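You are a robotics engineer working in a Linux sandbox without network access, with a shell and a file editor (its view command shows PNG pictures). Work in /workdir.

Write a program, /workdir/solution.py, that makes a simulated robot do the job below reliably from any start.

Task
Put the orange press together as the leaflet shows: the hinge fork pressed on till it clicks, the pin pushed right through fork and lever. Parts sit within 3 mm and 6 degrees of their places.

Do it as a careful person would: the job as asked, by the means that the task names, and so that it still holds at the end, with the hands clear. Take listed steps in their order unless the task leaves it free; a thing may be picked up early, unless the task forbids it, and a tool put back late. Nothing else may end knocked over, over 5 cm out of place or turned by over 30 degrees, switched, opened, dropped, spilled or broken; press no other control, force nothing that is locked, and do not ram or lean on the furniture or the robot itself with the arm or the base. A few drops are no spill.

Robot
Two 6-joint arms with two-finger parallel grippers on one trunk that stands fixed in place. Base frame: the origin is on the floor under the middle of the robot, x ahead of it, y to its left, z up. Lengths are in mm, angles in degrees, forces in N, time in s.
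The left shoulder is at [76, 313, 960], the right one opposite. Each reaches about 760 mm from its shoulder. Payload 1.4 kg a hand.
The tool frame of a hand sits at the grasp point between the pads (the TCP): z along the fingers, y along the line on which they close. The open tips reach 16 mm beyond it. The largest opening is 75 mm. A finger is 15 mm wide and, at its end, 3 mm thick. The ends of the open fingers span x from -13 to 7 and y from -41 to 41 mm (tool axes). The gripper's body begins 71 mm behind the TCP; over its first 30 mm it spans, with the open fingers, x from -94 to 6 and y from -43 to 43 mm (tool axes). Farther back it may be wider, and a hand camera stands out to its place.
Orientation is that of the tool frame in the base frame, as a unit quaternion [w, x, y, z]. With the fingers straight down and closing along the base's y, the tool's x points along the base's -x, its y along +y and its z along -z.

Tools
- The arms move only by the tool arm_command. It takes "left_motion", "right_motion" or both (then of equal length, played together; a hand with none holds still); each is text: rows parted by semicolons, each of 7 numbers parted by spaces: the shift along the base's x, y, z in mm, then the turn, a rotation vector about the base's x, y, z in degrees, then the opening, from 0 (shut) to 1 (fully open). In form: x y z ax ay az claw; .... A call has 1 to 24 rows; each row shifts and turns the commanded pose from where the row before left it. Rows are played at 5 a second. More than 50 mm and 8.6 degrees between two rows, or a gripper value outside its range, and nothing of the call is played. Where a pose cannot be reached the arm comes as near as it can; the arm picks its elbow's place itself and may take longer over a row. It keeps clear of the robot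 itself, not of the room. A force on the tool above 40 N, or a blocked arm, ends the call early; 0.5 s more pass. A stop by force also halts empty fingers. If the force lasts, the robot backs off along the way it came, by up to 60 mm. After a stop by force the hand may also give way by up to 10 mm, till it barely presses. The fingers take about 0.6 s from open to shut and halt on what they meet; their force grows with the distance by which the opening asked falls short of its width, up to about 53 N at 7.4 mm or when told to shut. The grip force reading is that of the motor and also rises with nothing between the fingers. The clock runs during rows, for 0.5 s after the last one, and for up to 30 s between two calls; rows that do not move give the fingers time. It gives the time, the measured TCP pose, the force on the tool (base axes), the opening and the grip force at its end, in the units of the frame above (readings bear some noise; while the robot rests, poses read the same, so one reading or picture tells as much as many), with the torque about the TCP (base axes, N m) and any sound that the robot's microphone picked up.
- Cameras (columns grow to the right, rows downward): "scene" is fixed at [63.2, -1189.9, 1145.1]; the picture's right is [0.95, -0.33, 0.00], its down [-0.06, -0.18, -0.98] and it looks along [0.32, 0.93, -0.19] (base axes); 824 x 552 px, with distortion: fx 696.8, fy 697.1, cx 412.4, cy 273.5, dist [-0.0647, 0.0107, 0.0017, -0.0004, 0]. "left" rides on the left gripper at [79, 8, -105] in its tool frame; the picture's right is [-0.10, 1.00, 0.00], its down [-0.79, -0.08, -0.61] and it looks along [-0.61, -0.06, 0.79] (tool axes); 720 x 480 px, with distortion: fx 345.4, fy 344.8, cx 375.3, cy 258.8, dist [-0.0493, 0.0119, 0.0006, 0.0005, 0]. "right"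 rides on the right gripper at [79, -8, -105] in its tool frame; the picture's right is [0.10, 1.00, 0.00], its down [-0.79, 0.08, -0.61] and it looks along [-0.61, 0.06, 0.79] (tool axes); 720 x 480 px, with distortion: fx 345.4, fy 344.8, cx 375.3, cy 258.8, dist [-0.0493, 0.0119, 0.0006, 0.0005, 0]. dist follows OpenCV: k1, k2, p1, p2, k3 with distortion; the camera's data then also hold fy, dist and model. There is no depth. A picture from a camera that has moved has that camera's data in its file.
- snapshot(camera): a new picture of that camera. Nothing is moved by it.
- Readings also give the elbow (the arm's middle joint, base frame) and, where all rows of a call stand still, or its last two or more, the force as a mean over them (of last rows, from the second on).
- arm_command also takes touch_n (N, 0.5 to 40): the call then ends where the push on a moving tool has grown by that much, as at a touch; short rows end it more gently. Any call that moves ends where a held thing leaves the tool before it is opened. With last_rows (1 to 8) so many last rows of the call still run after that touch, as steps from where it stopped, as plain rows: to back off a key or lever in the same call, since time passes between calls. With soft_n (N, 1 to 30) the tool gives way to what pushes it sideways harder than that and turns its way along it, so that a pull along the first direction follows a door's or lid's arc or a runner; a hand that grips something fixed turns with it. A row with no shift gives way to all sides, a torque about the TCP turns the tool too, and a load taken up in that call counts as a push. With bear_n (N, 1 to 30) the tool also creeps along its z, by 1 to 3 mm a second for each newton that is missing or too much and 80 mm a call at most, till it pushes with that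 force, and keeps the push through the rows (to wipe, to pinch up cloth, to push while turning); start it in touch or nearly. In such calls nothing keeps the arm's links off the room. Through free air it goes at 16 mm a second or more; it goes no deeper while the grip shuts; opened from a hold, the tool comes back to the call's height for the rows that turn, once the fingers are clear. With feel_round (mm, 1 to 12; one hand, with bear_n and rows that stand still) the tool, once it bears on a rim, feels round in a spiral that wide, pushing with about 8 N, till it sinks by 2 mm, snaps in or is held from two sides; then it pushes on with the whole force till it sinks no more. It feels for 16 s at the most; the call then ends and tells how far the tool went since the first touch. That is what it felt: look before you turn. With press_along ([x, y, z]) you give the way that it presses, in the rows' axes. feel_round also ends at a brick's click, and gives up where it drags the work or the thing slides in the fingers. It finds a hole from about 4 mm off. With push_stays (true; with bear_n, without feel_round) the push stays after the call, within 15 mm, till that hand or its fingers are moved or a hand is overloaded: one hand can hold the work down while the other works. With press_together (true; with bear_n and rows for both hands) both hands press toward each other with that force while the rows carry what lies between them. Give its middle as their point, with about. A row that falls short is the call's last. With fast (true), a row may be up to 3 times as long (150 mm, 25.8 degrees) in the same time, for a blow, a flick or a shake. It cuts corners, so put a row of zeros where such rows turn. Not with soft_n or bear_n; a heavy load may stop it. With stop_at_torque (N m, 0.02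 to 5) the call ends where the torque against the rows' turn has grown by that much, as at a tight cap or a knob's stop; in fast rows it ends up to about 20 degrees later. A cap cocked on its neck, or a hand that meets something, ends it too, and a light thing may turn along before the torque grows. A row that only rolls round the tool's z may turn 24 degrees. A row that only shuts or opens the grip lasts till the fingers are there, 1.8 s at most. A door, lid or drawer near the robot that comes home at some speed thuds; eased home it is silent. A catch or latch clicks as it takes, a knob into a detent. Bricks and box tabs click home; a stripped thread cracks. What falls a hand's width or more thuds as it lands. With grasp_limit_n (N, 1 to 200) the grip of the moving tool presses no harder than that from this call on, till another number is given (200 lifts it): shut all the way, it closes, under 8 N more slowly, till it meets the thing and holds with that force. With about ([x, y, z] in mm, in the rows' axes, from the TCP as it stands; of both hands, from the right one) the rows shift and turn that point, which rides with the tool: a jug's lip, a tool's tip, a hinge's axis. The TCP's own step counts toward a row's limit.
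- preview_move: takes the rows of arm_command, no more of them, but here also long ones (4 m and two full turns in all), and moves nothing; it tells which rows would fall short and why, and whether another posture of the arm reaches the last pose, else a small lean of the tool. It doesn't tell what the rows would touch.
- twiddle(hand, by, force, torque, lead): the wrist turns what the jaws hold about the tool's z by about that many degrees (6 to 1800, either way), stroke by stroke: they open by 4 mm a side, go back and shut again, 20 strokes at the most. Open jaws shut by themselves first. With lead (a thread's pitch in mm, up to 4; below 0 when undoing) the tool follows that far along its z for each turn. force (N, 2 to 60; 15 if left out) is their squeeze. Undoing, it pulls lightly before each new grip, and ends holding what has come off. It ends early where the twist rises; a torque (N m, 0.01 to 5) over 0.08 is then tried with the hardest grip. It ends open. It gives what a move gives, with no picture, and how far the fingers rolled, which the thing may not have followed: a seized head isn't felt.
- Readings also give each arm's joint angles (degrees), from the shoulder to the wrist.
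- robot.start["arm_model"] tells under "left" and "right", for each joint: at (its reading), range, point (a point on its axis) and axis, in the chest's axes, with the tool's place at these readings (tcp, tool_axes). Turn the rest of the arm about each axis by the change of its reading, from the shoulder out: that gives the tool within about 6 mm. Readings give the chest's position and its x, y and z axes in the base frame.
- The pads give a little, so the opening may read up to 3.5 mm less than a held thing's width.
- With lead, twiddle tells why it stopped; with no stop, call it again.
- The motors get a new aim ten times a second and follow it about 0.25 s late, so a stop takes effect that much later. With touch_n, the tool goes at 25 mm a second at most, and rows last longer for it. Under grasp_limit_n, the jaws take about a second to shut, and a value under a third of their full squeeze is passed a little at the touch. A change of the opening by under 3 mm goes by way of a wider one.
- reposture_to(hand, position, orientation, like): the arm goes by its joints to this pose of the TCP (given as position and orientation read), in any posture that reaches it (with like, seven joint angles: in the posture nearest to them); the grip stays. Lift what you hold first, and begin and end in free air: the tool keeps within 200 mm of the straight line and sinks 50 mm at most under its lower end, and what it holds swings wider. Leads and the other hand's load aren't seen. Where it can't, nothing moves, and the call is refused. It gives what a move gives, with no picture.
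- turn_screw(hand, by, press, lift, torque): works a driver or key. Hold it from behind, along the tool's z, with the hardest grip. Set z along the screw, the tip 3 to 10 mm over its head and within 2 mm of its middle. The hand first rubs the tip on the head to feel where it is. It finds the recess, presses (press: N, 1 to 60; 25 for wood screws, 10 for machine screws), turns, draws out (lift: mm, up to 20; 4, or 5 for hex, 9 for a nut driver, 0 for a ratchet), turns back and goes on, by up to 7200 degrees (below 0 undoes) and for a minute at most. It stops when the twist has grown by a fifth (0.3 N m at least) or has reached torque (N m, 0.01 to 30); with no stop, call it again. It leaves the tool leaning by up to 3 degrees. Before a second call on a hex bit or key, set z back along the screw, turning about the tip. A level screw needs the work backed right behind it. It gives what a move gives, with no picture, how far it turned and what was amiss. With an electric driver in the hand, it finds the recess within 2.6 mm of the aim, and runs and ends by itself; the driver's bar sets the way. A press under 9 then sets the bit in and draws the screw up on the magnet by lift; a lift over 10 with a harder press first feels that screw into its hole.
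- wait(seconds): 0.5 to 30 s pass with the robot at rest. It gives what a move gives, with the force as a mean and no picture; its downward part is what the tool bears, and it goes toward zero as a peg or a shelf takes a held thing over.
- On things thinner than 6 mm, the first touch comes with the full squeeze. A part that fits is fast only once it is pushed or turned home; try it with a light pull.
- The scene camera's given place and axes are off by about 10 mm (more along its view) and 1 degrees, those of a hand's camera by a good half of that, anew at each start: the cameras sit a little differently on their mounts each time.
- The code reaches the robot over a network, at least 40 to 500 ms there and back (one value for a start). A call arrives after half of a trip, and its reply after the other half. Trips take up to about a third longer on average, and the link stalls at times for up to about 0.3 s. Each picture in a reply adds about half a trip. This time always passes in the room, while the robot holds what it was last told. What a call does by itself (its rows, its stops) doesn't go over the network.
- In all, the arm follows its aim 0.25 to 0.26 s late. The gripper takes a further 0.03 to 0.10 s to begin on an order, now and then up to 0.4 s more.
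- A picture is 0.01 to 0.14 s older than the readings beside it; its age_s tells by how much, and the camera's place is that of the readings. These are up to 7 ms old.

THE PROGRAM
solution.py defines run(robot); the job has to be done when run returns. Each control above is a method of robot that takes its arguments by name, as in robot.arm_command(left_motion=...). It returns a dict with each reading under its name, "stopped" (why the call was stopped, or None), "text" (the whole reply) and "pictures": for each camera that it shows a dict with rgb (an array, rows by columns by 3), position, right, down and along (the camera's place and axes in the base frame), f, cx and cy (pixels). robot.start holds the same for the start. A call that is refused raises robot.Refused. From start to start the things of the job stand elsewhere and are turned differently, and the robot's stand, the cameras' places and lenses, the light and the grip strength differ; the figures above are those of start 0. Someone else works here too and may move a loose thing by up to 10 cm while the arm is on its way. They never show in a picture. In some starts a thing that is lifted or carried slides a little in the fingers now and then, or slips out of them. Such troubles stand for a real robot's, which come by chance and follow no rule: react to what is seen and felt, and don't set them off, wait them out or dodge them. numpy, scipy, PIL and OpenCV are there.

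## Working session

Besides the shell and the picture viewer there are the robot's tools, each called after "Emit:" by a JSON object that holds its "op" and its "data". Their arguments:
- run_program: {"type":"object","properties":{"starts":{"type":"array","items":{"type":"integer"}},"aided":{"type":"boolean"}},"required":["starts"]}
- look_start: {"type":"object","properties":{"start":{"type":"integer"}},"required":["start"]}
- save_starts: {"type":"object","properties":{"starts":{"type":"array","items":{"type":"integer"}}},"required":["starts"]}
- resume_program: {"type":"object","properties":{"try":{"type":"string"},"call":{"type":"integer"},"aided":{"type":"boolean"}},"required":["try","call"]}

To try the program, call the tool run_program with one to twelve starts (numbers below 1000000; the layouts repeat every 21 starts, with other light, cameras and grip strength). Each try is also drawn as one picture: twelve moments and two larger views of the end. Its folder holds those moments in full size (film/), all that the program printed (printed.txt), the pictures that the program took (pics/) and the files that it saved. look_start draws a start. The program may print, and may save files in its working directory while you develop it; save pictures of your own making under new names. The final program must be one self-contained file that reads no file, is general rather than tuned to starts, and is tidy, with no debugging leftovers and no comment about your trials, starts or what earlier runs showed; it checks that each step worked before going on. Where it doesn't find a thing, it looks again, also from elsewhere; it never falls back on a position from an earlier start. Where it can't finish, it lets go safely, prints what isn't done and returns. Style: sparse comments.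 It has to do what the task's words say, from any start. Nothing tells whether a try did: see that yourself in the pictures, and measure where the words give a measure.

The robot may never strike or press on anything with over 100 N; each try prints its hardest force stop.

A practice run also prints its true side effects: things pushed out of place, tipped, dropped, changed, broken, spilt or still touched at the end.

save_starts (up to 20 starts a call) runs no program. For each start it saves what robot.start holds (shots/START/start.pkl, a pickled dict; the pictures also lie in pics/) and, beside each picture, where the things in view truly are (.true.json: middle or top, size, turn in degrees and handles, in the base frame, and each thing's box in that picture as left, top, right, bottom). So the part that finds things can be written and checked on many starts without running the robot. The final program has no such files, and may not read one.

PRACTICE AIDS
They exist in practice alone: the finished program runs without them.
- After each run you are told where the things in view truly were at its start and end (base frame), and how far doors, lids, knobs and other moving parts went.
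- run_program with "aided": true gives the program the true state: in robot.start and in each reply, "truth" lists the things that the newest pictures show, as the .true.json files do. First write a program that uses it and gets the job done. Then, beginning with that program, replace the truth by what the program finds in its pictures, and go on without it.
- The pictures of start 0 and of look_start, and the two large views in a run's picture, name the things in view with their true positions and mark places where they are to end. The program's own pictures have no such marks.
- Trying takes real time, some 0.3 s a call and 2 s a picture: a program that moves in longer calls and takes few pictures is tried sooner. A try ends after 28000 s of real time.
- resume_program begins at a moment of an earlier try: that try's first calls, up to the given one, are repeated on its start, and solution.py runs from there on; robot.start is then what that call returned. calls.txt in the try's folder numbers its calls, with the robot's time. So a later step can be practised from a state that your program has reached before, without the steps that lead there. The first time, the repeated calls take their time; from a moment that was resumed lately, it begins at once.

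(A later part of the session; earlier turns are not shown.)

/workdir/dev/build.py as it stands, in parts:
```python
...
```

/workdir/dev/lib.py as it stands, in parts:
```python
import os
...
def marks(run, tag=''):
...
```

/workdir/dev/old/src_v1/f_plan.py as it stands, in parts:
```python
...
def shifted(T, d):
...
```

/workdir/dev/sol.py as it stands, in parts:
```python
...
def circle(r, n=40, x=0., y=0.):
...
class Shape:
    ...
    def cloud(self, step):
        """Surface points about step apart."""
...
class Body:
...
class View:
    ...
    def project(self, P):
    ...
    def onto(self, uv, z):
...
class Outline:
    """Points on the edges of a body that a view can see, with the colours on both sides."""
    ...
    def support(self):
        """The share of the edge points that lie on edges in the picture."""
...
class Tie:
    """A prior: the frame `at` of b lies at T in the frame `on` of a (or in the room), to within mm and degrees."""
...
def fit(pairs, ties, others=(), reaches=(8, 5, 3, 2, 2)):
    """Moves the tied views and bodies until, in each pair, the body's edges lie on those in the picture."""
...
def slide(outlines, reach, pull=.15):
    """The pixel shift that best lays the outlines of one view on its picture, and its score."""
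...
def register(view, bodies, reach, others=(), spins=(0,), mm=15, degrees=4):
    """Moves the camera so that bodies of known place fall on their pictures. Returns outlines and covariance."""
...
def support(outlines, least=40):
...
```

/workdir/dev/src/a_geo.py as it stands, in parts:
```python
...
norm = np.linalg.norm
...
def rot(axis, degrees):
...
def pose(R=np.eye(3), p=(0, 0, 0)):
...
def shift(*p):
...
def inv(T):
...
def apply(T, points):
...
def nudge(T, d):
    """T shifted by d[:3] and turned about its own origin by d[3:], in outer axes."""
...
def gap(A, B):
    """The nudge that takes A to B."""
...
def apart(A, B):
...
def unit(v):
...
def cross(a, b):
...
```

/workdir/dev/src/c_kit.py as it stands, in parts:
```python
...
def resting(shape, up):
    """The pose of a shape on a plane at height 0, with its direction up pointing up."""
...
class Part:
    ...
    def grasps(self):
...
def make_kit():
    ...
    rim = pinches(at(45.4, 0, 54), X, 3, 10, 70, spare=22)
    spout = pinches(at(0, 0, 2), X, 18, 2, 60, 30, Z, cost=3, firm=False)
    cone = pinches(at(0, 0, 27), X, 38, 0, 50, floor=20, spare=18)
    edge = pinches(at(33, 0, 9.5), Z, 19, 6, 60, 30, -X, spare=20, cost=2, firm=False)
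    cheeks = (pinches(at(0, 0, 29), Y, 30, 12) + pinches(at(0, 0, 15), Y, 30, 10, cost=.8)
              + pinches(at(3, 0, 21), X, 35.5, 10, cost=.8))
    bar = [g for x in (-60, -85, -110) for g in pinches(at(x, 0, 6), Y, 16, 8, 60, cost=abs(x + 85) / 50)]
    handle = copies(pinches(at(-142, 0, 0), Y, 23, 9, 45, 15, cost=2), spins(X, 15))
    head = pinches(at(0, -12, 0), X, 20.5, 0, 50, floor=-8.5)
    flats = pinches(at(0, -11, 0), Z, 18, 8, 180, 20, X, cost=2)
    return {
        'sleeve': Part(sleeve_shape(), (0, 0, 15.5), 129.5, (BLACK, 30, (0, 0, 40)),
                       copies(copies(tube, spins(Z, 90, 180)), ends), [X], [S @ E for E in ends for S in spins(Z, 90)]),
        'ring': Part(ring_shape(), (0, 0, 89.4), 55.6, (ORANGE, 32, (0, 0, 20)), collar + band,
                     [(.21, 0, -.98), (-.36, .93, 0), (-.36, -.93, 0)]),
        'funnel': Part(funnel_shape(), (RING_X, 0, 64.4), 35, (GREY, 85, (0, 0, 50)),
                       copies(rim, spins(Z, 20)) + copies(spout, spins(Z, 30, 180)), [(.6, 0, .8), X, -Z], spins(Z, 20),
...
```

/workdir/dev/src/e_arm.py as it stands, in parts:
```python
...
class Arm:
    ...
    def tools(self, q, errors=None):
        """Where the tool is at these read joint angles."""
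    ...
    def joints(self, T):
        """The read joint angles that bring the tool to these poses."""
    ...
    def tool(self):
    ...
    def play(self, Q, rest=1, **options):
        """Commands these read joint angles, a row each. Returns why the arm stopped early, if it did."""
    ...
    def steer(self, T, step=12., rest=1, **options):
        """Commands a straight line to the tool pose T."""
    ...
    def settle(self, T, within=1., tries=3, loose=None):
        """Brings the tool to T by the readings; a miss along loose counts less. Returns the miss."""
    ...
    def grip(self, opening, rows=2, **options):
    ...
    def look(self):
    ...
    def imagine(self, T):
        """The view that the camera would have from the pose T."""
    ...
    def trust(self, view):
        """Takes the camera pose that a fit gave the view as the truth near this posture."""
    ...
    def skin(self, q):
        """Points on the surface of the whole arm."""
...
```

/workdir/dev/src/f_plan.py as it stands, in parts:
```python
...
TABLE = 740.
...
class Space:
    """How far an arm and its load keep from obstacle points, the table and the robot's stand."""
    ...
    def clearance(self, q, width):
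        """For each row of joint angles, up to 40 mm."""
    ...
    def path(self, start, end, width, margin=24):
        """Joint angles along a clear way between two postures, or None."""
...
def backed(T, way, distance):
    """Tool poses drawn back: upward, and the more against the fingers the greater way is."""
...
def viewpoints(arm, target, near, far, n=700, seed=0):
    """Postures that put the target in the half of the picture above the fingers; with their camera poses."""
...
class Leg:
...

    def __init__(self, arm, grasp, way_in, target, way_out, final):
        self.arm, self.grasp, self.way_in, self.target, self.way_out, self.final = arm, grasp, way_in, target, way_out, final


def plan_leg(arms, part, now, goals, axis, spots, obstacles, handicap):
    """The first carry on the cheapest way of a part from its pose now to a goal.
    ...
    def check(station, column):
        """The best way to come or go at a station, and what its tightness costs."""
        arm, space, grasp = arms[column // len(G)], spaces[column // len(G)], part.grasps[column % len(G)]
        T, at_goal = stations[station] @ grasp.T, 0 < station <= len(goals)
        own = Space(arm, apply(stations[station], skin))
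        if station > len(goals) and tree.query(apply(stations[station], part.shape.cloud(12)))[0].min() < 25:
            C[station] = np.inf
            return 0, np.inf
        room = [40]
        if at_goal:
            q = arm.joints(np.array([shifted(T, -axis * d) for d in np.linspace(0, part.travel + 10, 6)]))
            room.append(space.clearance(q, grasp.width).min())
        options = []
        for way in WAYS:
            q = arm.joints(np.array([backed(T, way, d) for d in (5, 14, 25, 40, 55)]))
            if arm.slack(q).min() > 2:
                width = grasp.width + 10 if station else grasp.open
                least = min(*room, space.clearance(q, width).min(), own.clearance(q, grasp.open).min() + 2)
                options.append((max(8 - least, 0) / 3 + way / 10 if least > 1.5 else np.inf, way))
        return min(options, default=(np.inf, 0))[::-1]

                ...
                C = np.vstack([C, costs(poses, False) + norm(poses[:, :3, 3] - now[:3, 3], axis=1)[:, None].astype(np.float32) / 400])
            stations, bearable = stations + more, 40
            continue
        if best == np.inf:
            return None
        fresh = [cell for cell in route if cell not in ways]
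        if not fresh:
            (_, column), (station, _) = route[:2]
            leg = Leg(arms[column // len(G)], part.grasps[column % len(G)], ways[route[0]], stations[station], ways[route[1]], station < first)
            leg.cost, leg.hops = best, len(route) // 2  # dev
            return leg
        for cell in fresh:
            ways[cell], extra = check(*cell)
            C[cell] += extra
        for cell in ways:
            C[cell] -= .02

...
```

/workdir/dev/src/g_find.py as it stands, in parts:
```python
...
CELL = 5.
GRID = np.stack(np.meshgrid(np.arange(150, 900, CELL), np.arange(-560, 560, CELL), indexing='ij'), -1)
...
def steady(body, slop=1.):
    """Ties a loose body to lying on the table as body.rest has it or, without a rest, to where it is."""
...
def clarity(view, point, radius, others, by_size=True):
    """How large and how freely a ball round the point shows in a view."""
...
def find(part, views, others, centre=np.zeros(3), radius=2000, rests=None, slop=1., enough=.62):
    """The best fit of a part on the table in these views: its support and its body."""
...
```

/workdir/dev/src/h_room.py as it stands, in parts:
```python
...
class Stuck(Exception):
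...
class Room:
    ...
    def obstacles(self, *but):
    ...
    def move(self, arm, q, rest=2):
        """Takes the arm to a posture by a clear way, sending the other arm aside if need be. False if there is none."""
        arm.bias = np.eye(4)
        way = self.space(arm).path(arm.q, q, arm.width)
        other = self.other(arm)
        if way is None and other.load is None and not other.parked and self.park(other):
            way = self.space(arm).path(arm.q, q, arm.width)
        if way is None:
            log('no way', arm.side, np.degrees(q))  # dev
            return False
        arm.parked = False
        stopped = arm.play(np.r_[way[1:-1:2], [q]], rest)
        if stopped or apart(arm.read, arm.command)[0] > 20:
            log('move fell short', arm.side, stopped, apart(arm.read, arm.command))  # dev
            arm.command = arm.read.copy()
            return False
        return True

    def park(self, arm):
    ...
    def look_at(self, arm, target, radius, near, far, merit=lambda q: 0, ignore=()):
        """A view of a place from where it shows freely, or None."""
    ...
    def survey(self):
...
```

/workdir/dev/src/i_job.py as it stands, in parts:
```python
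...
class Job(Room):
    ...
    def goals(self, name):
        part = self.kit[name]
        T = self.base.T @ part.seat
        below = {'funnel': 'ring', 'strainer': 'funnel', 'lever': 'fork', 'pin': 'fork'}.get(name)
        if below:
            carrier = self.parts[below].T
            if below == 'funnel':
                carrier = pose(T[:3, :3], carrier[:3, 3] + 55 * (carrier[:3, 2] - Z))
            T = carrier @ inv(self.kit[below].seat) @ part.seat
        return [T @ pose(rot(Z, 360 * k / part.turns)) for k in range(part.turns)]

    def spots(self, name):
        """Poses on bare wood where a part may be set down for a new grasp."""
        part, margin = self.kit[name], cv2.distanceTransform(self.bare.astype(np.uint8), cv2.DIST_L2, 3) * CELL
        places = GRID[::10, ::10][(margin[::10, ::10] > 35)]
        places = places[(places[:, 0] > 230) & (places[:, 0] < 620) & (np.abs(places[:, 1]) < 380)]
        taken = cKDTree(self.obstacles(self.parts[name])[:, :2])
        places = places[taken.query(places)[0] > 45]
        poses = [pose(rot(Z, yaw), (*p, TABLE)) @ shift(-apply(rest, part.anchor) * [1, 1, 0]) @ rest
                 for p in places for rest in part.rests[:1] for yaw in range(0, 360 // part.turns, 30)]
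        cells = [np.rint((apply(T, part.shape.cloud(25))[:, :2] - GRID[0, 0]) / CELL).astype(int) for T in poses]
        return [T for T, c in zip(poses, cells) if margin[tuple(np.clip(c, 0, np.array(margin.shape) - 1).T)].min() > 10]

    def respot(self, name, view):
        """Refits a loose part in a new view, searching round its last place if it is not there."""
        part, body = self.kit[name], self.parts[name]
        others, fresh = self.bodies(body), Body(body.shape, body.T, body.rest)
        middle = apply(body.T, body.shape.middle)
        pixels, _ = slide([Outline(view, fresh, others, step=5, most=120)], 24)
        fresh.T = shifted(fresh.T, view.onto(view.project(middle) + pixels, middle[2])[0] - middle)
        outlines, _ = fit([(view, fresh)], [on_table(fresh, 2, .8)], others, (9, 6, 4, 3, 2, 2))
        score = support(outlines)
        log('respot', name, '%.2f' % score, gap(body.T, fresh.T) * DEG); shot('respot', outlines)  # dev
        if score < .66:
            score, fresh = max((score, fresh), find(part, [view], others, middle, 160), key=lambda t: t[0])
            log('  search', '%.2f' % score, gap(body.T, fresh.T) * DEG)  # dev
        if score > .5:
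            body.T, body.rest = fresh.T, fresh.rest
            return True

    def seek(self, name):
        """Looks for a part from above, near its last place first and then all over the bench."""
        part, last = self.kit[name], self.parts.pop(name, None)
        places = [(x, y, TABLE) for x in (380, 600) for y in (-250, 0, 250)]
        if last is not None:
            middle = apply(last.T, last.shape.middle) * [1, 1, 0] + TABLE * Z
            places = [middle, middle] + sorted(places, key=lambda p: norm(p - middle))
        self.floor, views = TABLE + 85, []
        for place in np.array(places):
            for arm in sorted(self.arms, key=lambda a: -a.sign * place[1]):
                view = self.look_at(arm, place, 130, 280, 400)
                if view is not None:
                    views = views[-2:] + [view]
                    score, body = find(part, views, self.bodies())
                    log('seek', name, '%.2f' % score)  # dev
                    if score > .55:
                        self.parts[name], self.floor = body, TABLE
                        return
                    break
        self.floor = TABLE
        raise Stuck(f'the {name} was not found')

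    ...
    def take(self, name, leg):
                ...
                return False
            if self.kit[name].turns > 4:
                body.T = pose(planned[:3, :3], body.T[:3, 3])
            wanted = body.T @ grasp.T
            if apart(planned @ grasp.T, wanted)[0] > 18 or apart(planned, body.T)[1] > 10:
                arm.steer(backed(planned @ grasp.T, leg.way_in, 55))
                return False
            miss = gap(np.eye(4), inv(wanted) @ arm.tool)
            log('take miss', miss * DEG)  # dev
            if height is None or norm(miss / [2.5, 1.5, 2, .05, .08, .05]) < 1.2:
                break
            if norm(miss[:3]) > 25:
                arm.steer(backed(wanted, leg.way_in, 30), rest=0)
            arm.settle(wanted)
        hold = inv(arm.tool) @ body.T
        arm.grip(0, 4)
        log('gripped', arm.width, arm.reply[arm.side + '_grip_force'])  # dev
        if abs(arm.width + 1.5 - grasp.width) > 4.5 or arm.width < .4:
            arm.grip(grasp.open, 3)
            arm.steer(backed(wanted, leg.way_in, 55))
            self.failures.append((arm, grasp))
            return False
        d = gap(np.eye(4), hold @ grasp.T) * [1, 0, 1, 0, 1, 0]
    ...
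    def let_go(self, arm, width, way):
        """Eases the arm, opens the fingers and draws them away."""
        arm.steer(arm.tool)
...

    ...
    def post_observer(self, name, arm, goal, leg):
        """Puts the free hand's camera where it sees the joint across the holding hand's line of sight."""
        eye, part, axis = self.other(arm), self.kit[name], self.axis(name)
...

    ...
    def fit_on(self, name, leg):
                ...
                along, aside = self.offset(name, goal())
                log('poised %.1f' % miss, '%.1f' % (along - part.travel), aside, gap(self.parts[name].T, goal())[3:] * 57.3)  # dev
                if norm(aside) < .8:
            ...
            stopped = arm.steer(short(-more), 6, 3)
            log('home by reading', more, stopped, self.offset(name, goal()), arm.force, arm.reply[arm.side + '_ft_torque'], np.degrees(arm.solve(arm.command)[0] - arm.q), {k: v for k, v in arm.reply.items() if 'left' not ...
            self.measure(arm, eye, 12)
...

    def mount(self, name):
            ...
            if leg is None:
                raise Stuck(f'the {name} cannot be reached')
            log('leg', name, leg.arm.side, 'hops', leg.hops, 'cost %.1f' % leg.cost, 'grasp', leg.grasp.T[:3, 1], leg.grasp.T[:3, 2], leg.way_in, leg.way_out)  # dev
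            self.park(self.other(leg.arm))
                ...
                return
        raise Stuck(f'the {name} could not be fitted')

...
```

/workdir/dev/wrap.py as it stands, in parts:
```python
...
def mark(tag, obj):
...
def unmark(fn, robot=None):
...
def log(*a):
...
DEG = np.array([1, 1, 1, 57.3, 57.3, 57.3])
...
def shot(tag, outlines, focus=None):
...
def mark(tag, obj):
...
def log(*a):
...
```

```bash
cd /workdir/dev; python - <<'E'
s=open('src/f_plan.py').read()
s=s.replace('''    def __init__(self, arm, grasp, way_in, target, way_out, final):
        self.arm, self.grasp, self.way_in, self.target, self.way_out, self.final = arm, grasp, way_in, target, way_out, final
''','''    def __init__(self, arm, grasp, origin, way_in, target, way_out, final):
        self.arm, self.grasp, self.final = arm, grasp, final
        self.origin, self.way_in, self.target, self.way_out = origin, way_in, target, way_out
''').replace("part.grasps[column % len(G)], ways[route[0]], stations","part.grasps[column % len(G)], now, ways[route[0]], stations")
open('src/f_plan.py','w').write(s)
s=open('src/h_room.py').read()
s=s.replace('''        way = self.space(arm).path(arm.q, q, arm.width)
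        other = self.other(arm)
        if way is None and other.load is None and not other.parked and self.park(other):
            way = self.space(arm).path(arm.q, q, arm.width)
''','''        other, width = self.other(arm), max(arm.width, arm.opening)
        way = self.space(arm).path(arm.q, q, width)
        if way is None and other.load is None and other.parked is False and self.park(other):
            way = self.space(arm).path(arm.q, q, width)
''')
open('src/h_room.py','w').write(s)
E
cat > src/i_parts.py <<'E'


# ---------------------------------------------------------------- loose parts

class Bench(Room):
    """Finding, taking and setting down the parts."""

    def __init__(self, robot):
        super().__init__(robot)
        self.seated, self.failures, self.last_seen = [], [], {}

    def built(self):
        return [self.base] + [self.parts[name] for name in self.seated]

    def axis(self, name):
        return self.goal(name)[:3, :3] @ self.kit[name].way

    def goal(self, name):
        """The seat of a part, on what carries it."""
        below = {'funnel': 'ring', 'strainer': 'funnel', 'lever': 'fork', 'pin': 'fork'}.get(name)
        if below is None:
            return self.base.T @ self.kit[name].seat
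        carrier = self.parts[below].T
        if below == 'funnel':
            carrier = pose(self.base.T[:3, :3], carrier[:3, 3] + 55 * (carrier[:3, 2] - Z))
        return carrier @ inv(self.kit[below].seat) @ self.kit[name].seat

    def offset(self, name):
        """How far a part is short of its seat, how far its mouth is to the side, and its tilt."""
        part, axis, goal, T = self.kit[name], self.axis(name), self.goal(name), self.parts[name].T
        T = T @ part.twin(T, goal)
        d = apply(goal, part.mouth) - apply(T, part.mouth)
        return d @ axis, d - axis * (d @ axis), apart(T, goal)[1]

    def engaged(self, name):
        along, aside, tilt = self.offset(name)
        return -4 < along < self.kit[name].travel - 3.5 and norm(aside) < 3.5 and tilt < 9

    def spots(self, name):
        """Poses on bare wood where a part may be set down for a new grasp: upright ones, then all others."""
        part, margin = self.kit[name], cv2.distanceTransform(self.bare.astype(np.uint8), cv2.DIST_L2, 3) * CELL
        taken = cKDTree(self.obstacles(self.parts[name])[:, :2])
        leaning = [resting(part.shape, rot(Z, a) @ [.85, 0, .5]) for a in (0, 90, 180, 270) if name in ('ring', 'strainer')]
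        for rests, stride in ((part.rests[:1], 10), (part.rests[1:] + leaning, 20)):
            places = GRID[::stride, ::stride][margin[::stride, ::stride] > 35]
            places = places[(places[:, 0] > 230) & (places[:, 0] < 620) & (np.abs(places[:, 1]) < 380)]
            poses = [pose(rot(Z, yaw), (*p, TABLE)) @ shift(-apply(rest, part.anchor) * [1, 1, 0]) @ rest
                     for p in places[taken.query(places)[0] > 45] for rest in rests for yaw in range(0, 360 // part.turns(rest), 30)]
            cells = [np.rint((apply(T, part.shape.cloud(25))[:, :2] - GRID[0, 0]) / CELL).astype(int) for T in poses]
            yield [T for T, c in zip(poses, cells) if margin[tuple(np.clip(c, 0, np.array(margin.shape) - 1).T)].min() > 10]

    def lose(self, name):
        body = self.parts.pop(name, None)
        if body is not None:
            self.last_seen[name] = apply(body.T, body.shape.middle)

    def respot(self, name, view):
        """Refits a loose part in a new view, searching round its last place if it is not there."""
        part, body = self.kit[name], self.parts[name]
        others, fresh = self.bodies(body), Body(body.shape, body.T, body.rest)
        middle = apply(body.T, body.shape.middle)
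        if body.rest is None:
            self.align(view)
        pixels, _ = slide([Outline(view, fresh, others, step=5, most=120)], 8 if body.rest is None else 24)
        fresh.T = shifted(fresh.T, view.onto(view.project(middle) + pixels, middle[2])[0] - middle)
        outlines, _ = fit([(view, fresh)], [steady(fresh, .3 if body.rest is None else 1.3)], others, (9, 6, 4, 3, 2, 2))
        score = support(outlines)
        log('respot', name, '%.2f' % score, gap(body.T, fresh.T) * DEG); shot('respot', outlines)  # dev
        if score < .6:
            score, fresh = max((score, fresh), find(part, [view], others, middle, 160), key=lambda t: t[0])
            log('  search', '%.2f' % score, gap(body.T, fresh.T) * DEG)  # dev
        if score > .5:
            twin = part.twin(fresh.T, body.T)
            body.T, body.rest = fresh.T @ twin, None if fresh.rest is None else fresh.rest @ twin
            return True
        self.lose(name)

    def align(self, view):
        """Corrects an arm by its view of the press, if that shows enough of it."""
        others, start = self.bodies(), view.T
        if sum(len(Outline(view, b, others).P) for b in self.built()) > 60:
            outlines, _ = register(view, self.built(), 20, others, mm=2.5, degrees=.7)
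            if support(outlines) > .5:
                view.arm.trust(view)
            else:
                view.T = start

    def seek_on_press(self, name):
        """Looks for a part on the way to its seat."""
        part, goal, axis = self.kit[name], self.goal(name), self.axis(name)
        views = [self.look_at(arm, apply(goal, part.shape.middle), 60, 200, 330, ignore=self.built()) for arm in self.arms]
        views, others, best = [v for v in views if v is not None], self.bodies(), (.6, None)
        for view in views:
            self.align(view)
        bodies = [Body(part.shape, shifted(goal, -axis * d), None) for d in np.arange(0, part.travel, 4)]
        ratings = [sum(slide([Outline(v, b, others, step=5, most=120)], 4)[1] for v in views) for b in bodies]
        for k in np.argsort(ratings)[-3:] if views else ():
            outlines, _ = fit([(v, bodies[k]) for v in views], [steady(bodies[k], .5)], others, (8, 5, 3, 2, 2))
            best = max(best, (support(outlines), bodies[k]), key=lambda t: t[0])
            log('on press', name, k, '%.2f' % support(outlines)); shot('press', outlines)  # dev
        return best[1], views

    def seek(self, name):
        """Looks for a part from above, near its last place first and then all over the bench."""
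        part, middle, body, views = self.kit[name], self.last_seen.get(name), None, []
        places = [(x, y, TABLE) for x in (380, 600) for y in (-250, 0, 250)]
        self.floor = TABLE + 85
        if middle is not None:
            if norm((middle - apply(self.base.T, (-40, 0, 0)))[:2]) < 110 and set(self.seated) == set(list(self.kit)[:list(self.kit).index(name)]):
                body, views = self.seek_on_press(name)
            middle = np.r_[middle[:2], TABLE]
            places = [middle] * 3 + sorted(places, key=lambda p: norm(p - middle))
        for place in np.array(places if body is None else []):
            known = np.array([v.T[:3, 3] for v in views[-2:]] + [np.zeros(3)])
            for arm in sorted(self.arms, key=lambda a: -a.sign * place[1]):
                fresh = lambda q: np.minimum(norm(apply_each(arm.tools(q), arm.mount[:3, 3])[:, None] - known, axis=2).min(1), 150) / 100
                view = self.look_at(arm, place, 110, 260, 380, fresh)
                if view is not None:
                    views = views[-2:] + [view]
                    break
            score, body = find(part, views, self.bodies(), place, 330)
            log('seek', name, '%.2f' % score, body and (apply(body.T, body.shape.middle), body.T[2, :3]))  # dev
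            mark('seek_' + name, (self, views, place))  # dev
            if score > (.75 if len(views) == 1 else .55):
                break
            body = None
        self.floor = TABLE
        if body is None:
            raise Stuck(f'the {name} was not found')
        self.parts[name] = body

    def take(self, name, leg):
        """Grips a part. False if it was not where the plan had it, or was missed."""
        arm, grasp, body = leg.arm, leg.grasp, self.parts[name]
        above = backed(leg.origin @ grasp.T, leg.way_in, 55)
        arm.opening = grasp.open
        if not self.move(arm, arm.joints(above)[0]):
            self.failures.append((arm, grasp))
            return False
        for looks in range(4):
            found = self.respot(name, arm.look())
            wanted = body.T @ grasp.T
            if not found or apart(leg.origin @ grasp.T, wanted)[0] > 18 or apart(leg.origin, body.T)[1] > 10:
                arm.steer(above)
                return False
            miss = gap(np.eye(4), inv(wanted) @ arm.tool)
            log('take miss', miss * DEG)  # dev
            if looks == 3 or norm(miss / [2.5, 1.5, 2, .05, .08, .05]) < 1.2:
                break
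            if norm(miss[:3]) > 25:
                arm.steer(backed(wanted, leg.way_in, 30), rest=0)
            arm.settle(wanted)
        hold = inv(arm.tool) @ body.T
        arm.grip(0, 4)
        log('gripped', arm.width, arm.reply[arm.side + '_grip_force'])  # dev
        if abs(arm.width + 1 - grasp.width) > 4.5 or arm.width < .5:
            arm.grip(grasp.open, 3)
            arm.steer(above)
            self.failures.append((arm, grasp))
            return False
        slip = gap(np.eye(4), hold @ grasp.T) * [1, 0, 1, 0, 1, 0]
        arm.load, arm.hold, arm.pinch = body, nudge(np.eye(4), slip) @ inv(grasp.T), arm.width
        return True

    def feel(self, arm):
        """Finds how a part sits in the hand. False if that cannot be seen."""
        view, body, best = arm.look(), arm.load, (.4, None)
        for turns in ([0], np.arange(-60, 61, 5)):
            trials = []
            for turn in turns:
                body.T = arm.tool @ pose(rot(Y, turn), 6 * Z) @ shift(-6 * Z) @ arm.hold
                pixels, rating = slide([Outline(view, body, step=5, most=120)], 10 if len(turns) == 1 else 30)
                depth = apply(inv(view.T), arm.tool[:3, 3])[2]
                trials.append((rating, shifted(body.T, view.T[:3, :2] @ (pixels / view.f * depth))))
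            for _, body.T in sorted(trials, key=lambda t: -t[0])[:3]:
                outlines, _ = fit([(view, body)], [self.in_hand(view, 1 if len(turns) == 1 else 4)], (), (9, 6, 4, 3, 2, 2))
                best = max(best, (support(outlines), body.T), key=lambda t: t[0])
                log('feel %.2f' % support(outlines), gap(np.eye(4), inv(arm.tool) @ body.T @ inv(arm.hold)) * DEG); shot('feel', outlines)  # dev
            if best[0] > .6:
                break
        if best[1] is not None:
            arm.hold = inv(arm.tool) @ best[1]
        body.T = arm.tool @ arm.hold
        if best[0] < .6:
            arm.play([])
        return best[1] is not None

    def in_hand(self, view, slop=1.):
        arm, mm, degrees = view.arm, np.array([2.5 * slop, .7, 2.5 * slop]), np.array([2, 5 * slop, 2])
        return Tie(arm.load, mm, degrees, view, np.eye(4), inv(arm.hold), inv(arm.mount))

    def carry(self, arm, T):
        """Takes the held part to the pose T. False if there is no way or its hold is unclear."""
        return any(self.move(arm, arm.joints(T @ inv(arm.hold))[0]) for _ in range(2)) and self.feel(arm)

    def let_go(self, arm, width, way):
        """Eases the arm, opens the fingers and draws them away."""
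        arm.steer(arm.tool)
        arm.load = None
        arm.grip(width, 3)
        arm.steer(backed(arm.tool, way, 55), 8)

    def put_back(self, name, leg):
        arm, T = leg.arm, leg.origin @ leg.grasp.T
        self.failures.append((arm, leg.grasp))
        log('put back')  # dev
        if not self.move(arm, arm.joints(backed(T, leg.way_in, 55))[0]):
            raise Stuck(f'there is no way to carry the {name}')
        arm.steer(T, 5, touch_n=6)
        self.let_go(arm, leg.grasp.open, leg.way_in)
        self.lose(name)

    def set_down(self, name, leg):
        arm, body = leg.arm, self.parts[name]
        if not self.carry(arm, backed(leg.target @ inv(arm.hold), leg.way_out, 40) @ arm.hold):
            return False
        wanted = leg.target @ inv(arm.hold)
        arm.settle(shifted(wanted, 5 * Z), 1.5, 2)
        arm.steer(shifted(wanted, -4 * Z), 2.5)
        log('set down', gap(wanted, arm.tool) * DEG)  # dev
        self.let_go(arm, leg.grasp.open, leg.way_out)
        body.T, body.rest = leg.target, shifted(leg.target, -np.r_[leg.target[:2, 3], TABLE])
        self.respot(name, arm.look())
        return True
E
rm src/i_job.py; cat > src/j_job.py <<'E'


# ---------------------------------------------------------------- the job

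HOVER = 10.


class Job(Bench):
    def __init__(self, robot):
        super().__init__(robot)
        self.clicked = False

    def post_observer(self, name, leg):
        """Puts the free hand's camera where it sees the joint across the holding hand's line of sight."""
        arm, part, axis, goal = leg.arm, self.kit[name], self.axis(name), self.goal(name)
        eye, focus = self.other(arm), apply(goal, part.mouth) - axis * part.travel
        blind = focus - (arm.tool @ arm.mount)[:3, 3]
        blind = unit(blind - Z * blind[2])
        q, cameras = viewpoints(eye, focus - 15 * Z, 170, 330, 2500, self.rng.integers(1 << 30))
        ray = focus - cameras[:, :3, 3]
        score = 2 * norm(cross(unit(ray), blind), axis=1) - 2 * np.abs(unit(ray)[:, 2] + .4) - norm(ray, axis=1) / 250 - .1 * norm(q - eye.q, axis=1)
        seat = goal @ inv(arm.hold)
        swept = [arm.skin(k) for k in arm.joints(np.array([arm.tool, seat, backed(seat, leg.way_out, 55)])) if np.isfinite(k).all()]
        space = Space(eye, np.vstack([self.obstacles(), *swept]), floor=TABLE + 40)
        hand = [Body(arm.fingers, arm.tool)]
        picks = [k for k in np.argsort(-score)[:150] if space.clearance(q[k:k + 1], eye.width)[0] > 25][:20]
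        for k in sorted(picks, key=lambda k: -score[k] - 2 * clarity(eye.imagine(cameras[k]), focus, 40, hand, False))[:4]:
            if self.move(eye, q[k]):
                return [arm, eye]
        return [arm]

    def measure(self, name, arms, far=False):
        """Fits a part and the press in fresh views; the first arm may hold the part. Returns the part's support."""
        body, built, arm = self.parts[name], self.built(), arms[0]
        views = [a.look() for a in arms]
        poses, hand = [v.T for v in views], Body(arm.fingers, arm.tool)
        others = self.bodies() + [hand]
        for view in views if far else ():
            self.align(view)
        hand.T = views[0].T @ inv(arm.mount)
        if arm.load is body:
            body.T = hand.T @ arm.hold
        ties = [Tie(v, 2, .5, T=T) for v, T in zip(views, poses)] + [Tie(b, .6, .6) for b in built[1:]]
        ties += [self.in_hand(views[0], .6) if arm.load is body else steady(body, .5)]
        outlines, _ = fit([(v, b) for v in views for b in built + [body]], ties, others, (8, 5, 3, 2, 2))
        for view in views:
            view.arm.trust(view)
        if arm.load is body:
            arm.hold = inv(arm.tool) @ body.T
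        log('measure', ' '.join('%.2f/%d' % (o.support(), len(o.P)) for o in outlines), *[gap(T, v.T)[:3] for v, T in zip(views, poses)]); shot('measure', outlines, body)  # dev
        return support([o for o in outlines if o.body is body])

    def track(self, name, arms, far=False):
        """The offset of the held part from its seat, as seen now."""
        if self.measure(name, arms, far) < .5 and self.feel(arms[0]):
            self.measure(name, arms, True)
        return self.offset(name)

    def short(self, name, arm, distance):
        """The tool pose that holds a part so far short of its seat."""
        return shifted(self.goal(name), -self.axis(name) * distance) @ inv(arm.hold)

    def enter(self, name, arms):
        """Starts the held part on its way into the seat."""
        arm, travel, axis = arms[0], self.kit[name].travel, self.axis(name)
        across = np.linalg.svd(axis[None])[2][1:]
        for attempt in range(6):
            for _ in range(3):
                miss = arm.settle(self.short(name, arm, travel + 3), .7, 6, axis)
                along, aside, tilt = self.track(name, arms)
                log('poised %.1f' % miss, '%.1f' % (along - travel), aside, '%.1f' % tilt)  # dev
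                if norm(aside) < .8:
                    break
            pressed = shifted(arm.aimed, axis * (along - travel + 8))
            arm.steer(pressed, 2)
            along, aside, tilt = self.track(name, arms)
            log('entered', '%.1f' % (along - travel), aside, arm.force)  # dev
            for radius in (2., 3.5):
                if along < travel - 3.5:
                    return True
                circling = circle(radius, 12) @ across
                arm.play(arm.joints(np.array([shifted(pressed, d) for d in [*circling, *circling[:2], 0 * axis]])))
                along, aside, tilt = self.track(name, arms)
                log('wiggled', radius, '%.1f' % (along - travel), aside, arm.force)  # dev
            if along < travel - 3.5:
                return True
        return False

    def push_home(self, name, arms):
        """Pushes ever harder until the part is in its seat; the fork has to click."""
        arm, arms[0].heard = arms[0], ''
        for more in (5, 12, 20, 30, 45):
            stopped = arm.steer(self.short(name, arm, -more), 6)
            log('home by reading', more, stopped, self.offset(name), arm.force, arm.heard)  # dev
            along, aside, tilt = self.track(name, arms, True)
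            log('home', '%.1f' % along, aside, '%.1f' % tilt)  # dev
            self.clicked |= name == 'fork' and ('snap' in arm.heard or more == 45 and along < 1)
            if self.clicked if name == 'fork' else along < 1.5:
                break

    def fit_on(self, name, leg):
        arm, body = leg.arm, self.parts[name]
        arm.hold = arm.hold @ inv(leg.target) @ self.goal(name)
        body.T = arm.tool @ arm.hold
        engaged = self.engaged(name)
        if not engaged and not self.carry(arm, self.short(name, arm, self.kit[name].travel + HOVER) @ arm.hold):
            return False
        arms = self.post_observer(name, leg)
        mark('hover_' + name, (self, leg, arms))  # dev
        self.track(name, arms, True)
        if not engaged and not self.enter(name, arms):
            arm.steer(self.short(name, arm, self.kit[name].travel + HOVER))
            return False
        self.push_home(name, arms)
        self.let_go(arm, leg.grasp.width + 14, leg.way_out)
        body.rest = None
        if self.measure(name, arms, True) < .5:
            self.lose(name)
        return True

    def in_seat(self, name):
        along, aside, tilt = self.offset(name)
        log('seat?', name, '%.1f' % along, aside, '%.1f' % tilt)  # dev
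        return abs(along) < 2.3 and norm(aside) < 2.5 and tilt < 5 and (self.clicked or name != 'fork')

    def advance(self, name):
        """One carry of a part toward its seat."""
        part, body = self.kit[name], self.parts[name]
        handicap = lambda arm: np.array([3. * self.failures.count((arm, g)) for g in part.grasps])
        goals = [self.goal(name) @ S for S in part.alike]
        leg = plan_leg(self.arms, part, body.T, goals, self.axis(name), self.spots(name), self.obstacles(body), handicap)
        if leg is None:
            raise Stuck(f'the {name} cannot be reached')
        log('leg', name, leg.arm.side, 'hops', leg.hops, 'cost %.1f' % leg.cost, 'grasp', leg.grasp.T[:3, 3], leg.grasp.T[:3, 1], leg.grasp.T[:3, 2], leg.way_in, leg.way_out)  # dev
        arm = leg.arm
        self.park(self.other(arm))
        if not self.take(name, leg):
            return
        if not (leg.final and self.engaged(name)):
            arm.steer(backed(arm.aimed, leg.way_in, 45), 8)
        if not (self.feel(arm) and (self.fit_on if leg.final else self.set_down)(name, leg)):
            self.put_back(name, leg)

    def mount(self, name):
        for _ in range(20):
            mark('plan_' + name, self)  # dev
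            if name not in self.parts:
                self.seek(name)
            if self.in_seat(name):
                return self.seated.append(name)
            try:
                self.advance(name)
            except Dropped:
                log('DROPPED', name, apply(self.parts[name].T, self.parts[name].shape.middle))  # dev
                for arm in self.arms:
                    arm.load = None
                self.lose(name)
        raise Stuck(f'the {name} could not be fitted')

    def work(self):
        if self.base is None:
            self.survey()
        for name in self.kit:
            if name not in self.seated:
                self.mount(name)
        for arm in self.arms:
            self.park(arm)
E
python - <<'E'
s=open('/workdir/dev/src/i_parts.py').read()
s=s.replace("apply_each(arm.tools(q), arm.mount[:3, 3])[:, None]","(arm.tools(q) @ arm.mount)[:, None, :3, 3]")
open('/workdir/dev/src/i_parts.py','w').write(s)
E
python build.py lib; cat > /tmp/t.py <<'E'
exec(open('/workdir/dev/lib.py').read())
job=unmark(marks('013_start1','plan_fork')[0])
job.kit=make_kit(); job.last_seen={}; job.clicked=False
for n,p in job.kit.items():
    t=time.time(); print(n,len(p.holds),len(p.grasps),[p.turns(r) for r in p.rests],'%.1f'%(time.time()-t))
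for name in ('fork','lever','pin'):
    t=time.time()
    part,body=job.kit[name],job.parts[name]
    if name!='fork':
        job.parts['fork'].T=job.goal('fork')
    goals=[job.goal(name)@S for S in part.alike]
    leg=plan_leg(job.arms,part,body.T,goals,job.axis(name),job.spots(name),job.obstacles(body),lambda a:0)
    print(name,leg.arm.side,leg.hops,leg.cost,leg.grasp.T[:3,3], leg.grasp.T[:3, 1], leg.grasp.T[:3, 2],'%.1f'%(time.time()-t))
E
python /tmp/t.py
```

```text
1793 lines
sleeve 336 336 [4, 2] 0.1
ring 404 289 [1, 1, 1, 1] 0.3
funnel 600 350 [18, 1, 1, 18] 0.3
strainer 378 378 [18, 1, 1] 0.2
fork 216 216 [1, 1, 1, 1, 1, 1, 1] 0.1
lever 414 300 [1, 1, 1, 1] 0.3
pin 240 240 [1, 6] 0.1
fork right 1 4.1697674 [ 3.  -2.1 26.7] [-1. -0. -0.] [ 0.   0.5 -0.9] 0.6
lever left 2 6.463945 [-86.5   0.   61.5] [ 0. -1.  0.] [ 0.1  0.  -1. ] 2.7
pin right 1 6.2996306 [  0.  -19.2   7.4] [-1.  0.  0.] [ 0.   0.8 -0.6] 0.5
```

```bash
cd /workdir/dev; sed -i 's/np.linspace(0, part.travel + 10, 6)/np.linspace(3, part.travel + 10, 6)/' src/f_plan.py; sed -i 's/head = pinches(at(0, -12, 0)/head = pinches(at(0, -13.5, 0)/' src/c_kit.py; python build.py dev; python /tmp/t.py | tail -1
cat > brief.py <<'E'
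"""python brief.py RUNPREFIX [regex]: key lines of the logs."""
import sys,glob,re
pat=sys.argv[2] if len(sys.argv)>2 else r'leg|DROP|seat\?|seek|put back|no way|fell|wiggled|on press'
for d in sorted(glob.glob('/workdir/runs/%s*'%sys.argv[1])):
    print('==',d.split('/')[-1],open(d+'/printed.txt').read().strip()[-300:].replace('\n',' | '))
    for l in open(d+'/log.txt'):
        if re.search(pat,l): print('  ',re.sub(r' +',' ',l.rstrip().replace('array',''))[:170])
E
```

```text
1793 lines
pin right 1 2.6815622 [  0.  -17.5   9. ] [-1.  0.  0.] [ 0.   0.5 -0.9] 0.5
```

Emit:
{"op": "run_program", "data": {"starts": [2,5,7,8]}}

```text
start 2: the program ran to its end; ended at 263 s after 112 calls; force stops 0; side effects: none; picture: runs/015_start2/film.png
truly, at the start (base frame, mm): column sleeve middle [468.0, -69.0, 777.0], turned 153.0 degrees; ring bracket middle [584.0, -239.0, 757.0], turned 166.0 degrees; juice funnel middle [690.0, 259.0, 771.0], turned 174.0 degrees; cone strainer middle [477.0, 318.0, 765.0], turned -19.0 degrees; press lever middle [447.0, 126.0, 774.0], turned 179.0 degrees; hinge pin middle [433.0, -142.0, 749.0], turned 18.0 degrees; hinge fork middle [420.0, -221.0, 768.0], turned 73.0 degrees; clay griddle middle [440.0, -530.0, 755.0], turned -70.0 degrees; banana leaf tamale middle [240.0, 716.0, 760.0], turned 2.0 degrees; corn husk tamale middle [310.0, 716.0, 760.0], turned 1.0 degrees; banana leaf tamale middle [378.0, 716.0, 760.0], turned 2.0 degrees; corn husk tamale middle [450.0, 716.0, 760.0], turned -1.0 degrees; tamale tray middle [345.0, 780.0, 746.0], turned 0.0 degrees; brazier base middle [491.0, -735.0, 799.0], turned -90.0 degrees; pot frame middle [625.0, -510.0, 750.0], turned -90.0 degrees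; banana leaf tamale middle [313.0, 846.0, 760.0], turned -2.0 degrees
truly, at the end (base frame, mm): column sleeve middle [565.0, -110.0, 793.0], turned -178.0 degrees; ring bracket middle [584.0, -239.0, 757.0], turned 166.0 degrees; juice funnel middle [690.0, 259.0, 771.0], turned 174.0 degrees; cone strainer middle [477.0, 318.0, 765.0], turned -19.0 degrees; press lever middle [447.0, 126.0, 774.0], turned 179.0 degrees; hinge pin middle [433.0, -142.0, 749.0], turned 18.0 degrees; hinge fork middle [420.0, -221.0, 768.0], turned 73.0 degrees; orange press base middle [565.0, -48.0, 812.0], turned -90.0 degrees; clay griddle middle [440.0, -530.0, 755.0], turned -70.0 degrees; pot frame middle [625.0, -510.0, 750.0], turned -90.0 degrees; orange press leaflet middle [787.0, -26.0, 873.0], turned -90.0 degrees
STUCK the sleeve was not found
cpu 56 []

start 5: the program ran to its end; ended at 340 s after 137 calls; force stops 0; side effects: none; picture: runs/015_start5/film.png
truly, at the start (base frame, mm): column sleeve middle [380.0, -131.0, 777.0], turned -165.0 degrees; ring bracket middle [593.0, -295.0, 757.0], turned 114.0 degrees; juice funnel middle [665.0, 327.0, 771.0], turned -37.0 degrees; cone strainer middle [414.0, 269.0, 765.0], turned -69.0 degrees; press lever middle [508.0, 154.0, 774.0], turned -179.0 degrees; hinge pin middle [435.0, -95.0, 749.0], turned 174.0 degrees; hinge fork middle [421.0, -284.0, 768.0], turned -178.0 degrees; clay griddle middle [440.0, -530.0, 755.0], turned -70.0 degrees; orange press base middle [565.0, -48.0, 812.0], turned -90.0 degrees; brazier base middle [491.0, -735.0, 799.0], turned -90.0 degrees; pot frame middle [625.0, -510.0, 750.0], turned -90.0 degrees
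truly, at the end (base frame, mm): column sleeve middle [565.0, -110.0, 793.0], turned 90.0 degrees; ring bracket middle [593.0, -295.0, 757.0], turned 114.0 degrees; juice funnel middle [665.0, 327.0, 771.0], turned -37.0 degrees; cone strainer middle [414.0, 269.0, 765.0], turned -69.0 degrees; press lever middle [508.0, 154.0, 774.0], turned -179.0 degrees; hinge pin middle [435.0, -95.0, 749.0], turned 174.0 degrees; hinge fork middle [421.0, -284.0, 768.0], turned -178.0 degrees; orange press base middle [565.0, -48.0, 812.0], turned -90.0 degrees; orange press leaflet middle [795.0, -30.0, 873.0], turned -95.0 degrees; clay griddle middle [440.0, -530.0, 755.0], turned -70.0 degrees; pot frame middle [625.0, -510.0, 750.0], turned -90.0 degrees
STUCK the sleeve was not found
cpu 82 []

start 7: the program crashed; ended at 271 s after 183 calls; force stops 0; side effects: op sleeve is still touched; picture: runs/015_start7/film.png
truly, at the start (base frame, mm): column sleeve middle [357.0, -220.0, 777.0], turned 67.0 degrees; ring bracket middle [485.0, -284.0, 757.0], turned 26.0 degrees; juice funnel middle [614.0, 317.0, 771.0], turned 163.0 degrees; cone strainer middle [459.0, 308.0, 765.0], turned 71.0 degrees; press lever middle [477.0, 166.0, 774.0], turned -172.0 degrees; hinge pin middle [395.0, -107.0, 749.0], turned -173.0 degrees; hinge fork middle [359.0, -322.0, 768.0], turned -41.0 degrees; orange press base middle [565.0, 2.0, 812.0], turned -90.0 degrees; banana leaf tamale middle [240.0, 766.0, 760.0], turned 2.0 degrees; corn husk tamale middle [310.0, 766.0, 760.0], turned 1.0 degrees; banana leaf tamale middle [378.0, 766.0, 760.0], turned 2.0 degrees; clay griddle middle [440.0, -480.0, 755.0], turned -70.0 degrees; corn husk tamale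 middle [450.0, 766.0, 760.0], turned -1.0 degrees
truly, at the end (base frame, mm): column sleeve middle [572.0, -53.0, 915.0], turned 0.0 degrees; ring bracket middle [485.0, -284.0, 757.0], turned 26.0 degrees; juice funnel middle [614.0, 317.0, 771.0], turned 163.0 degrees; cone strainer middle [459.0, 308.0, 765.0], turned 71.0 degrees; press lever middle [477.0, 166.0, 774.0], turned -172.0 degrees; hinge pin middle [395.0, -107.0, 749.0], turned -173.0 degrees; hinge fork middle [359.0, -322.0, 768.0], turned -41.0 degrees; orange press base middle [565.0, 2.0, 812.0], turned -90.0 degrees; orange press leaflet middle [781.0, 24.0, 873.0], turned -90.0 degrees; pot frame middle [625.0, -460.0, 750.0], turned -90.0 degrees
cpu 43 []
Traceback (most recent call last):
  File "solution.py", line 1909, in dev_run
    job.work()
    ~~~~~~~~^^
  File "solution.py", line 1791, in work
    self.mount(name)
    ~~~~~~~~~~^^^^^^
  File "solution.py", line 1774, in mount
    self.seek(name)
    ~~~~~~~~~^^^^^^
  File "solution.py", line 1523, in seek
    score, body = find(part, views, self.bodies(), place, 330)
                  ~~~~^^^^^^^^^^^^^^^^^^^^^^^^^^^^^^^^^^^^^^^^
  File "solution.py", line 1231, in find
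    places = [seeds(part, rest, views, others, centre, radius, 5 if len(rests) == 1 else 3) for rest in rests]
              ~~~~~^^^^^^^^^^^^^^^^^^^^^^^^^^^^^^^^^^^^^^^^^^^^^^^^^^^^^^^^^^^^^^^^^^^^^^^^
  File "solution.py", line 1174, in seeds
    (colour, wood), seen = table_layers(views, lambda v: (v.masks[part.colour - 1], v.wood), others, height)
    ^^^^^^^^^^^^^^
TypeError: cannot unpack non-iterable float object

start 8: the program ran to its end; ended at 339 s after 141 calls; force stops 0; side effects: none; picture: runs/015_start8/film.png
truly, at the start (base frame, mm): column sleeve middle [584.0, -155.0, 777.0], turned -58.0 degrees; ring bracket middle [452.0, -255.0, 757.0], turned 77.0 degrees; juice funnel middle [577.0, 364.0, 771.0], turned 52.0 degrees; cone strainer middle [364.0, 299.0, 765.0], turned -98.0 degrees; press lever middle [450.0, 193.0, 774.0], turned 1.0 degrees; hinge pin middle [354.0, -131.0, 749.0], turned 158.0 degrees; hinge fork middle [320.0, -313.0, 768.0], turned 105.0 degrees; clay griddle middle [390.0, -480.0, 755.0], turned -70.0 degrees; brazier base middle [441.0, -685.0, 799.0], turned -90.0 degrees; pot frame middle [575.0, -460.0, 750.0], turned -90.0 degrees; corn husk tamale middle [260.0, 766.0, 760.0], turned 1.0 degrees; banana leaf tamale middle [190.0, 766.0, 760.0], turned 2.0 degrees; banana leaf tamale middle [328.0, 766.0, 760.0], turned 2.0 degrees; corn husk tamale middle [400.0, 766.0, 760.0], turned -1.0 degrees
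truly, at the end (base frame, mm): column sleeve middle [515.0, -60.0, 793.0], turned -89.0 degrees; ring bracket middle [452.0, -255.0, 757.0], turned 77.0 degrees; juice funnel middle [577.0, 364.0, 771.0], turned 52.0 degrees; cone strainer middle [364.0, 299.0, 765.0], turned -98.0 degrees; press lever middle [450.0, 193.0, 774.0], turned 1.0 degrees; hinge pin middle [354.0, -131.0, 749.0], turned 158.0 degrees; hinge fork middle [320.0, -313.0, 768.0], turned 105.0 degrees; orange press base middle [515.0, 2.0, 812.0], turned -90.0 degrees; orange press leaflet middle [735.0, -74.0, 873.0], turned -87.0 degrees; clay griddle middle [390.0, -480.0, 755.0], turned -70.0 degrees; pot frame middle [575.0, -460.0, 750.0], turned -90.0 degrees; brazier base middle [441.0, -685.0, 799.0], turned -90.0 degrees
STUCK the sleeve was not found
cpu 75 []
```

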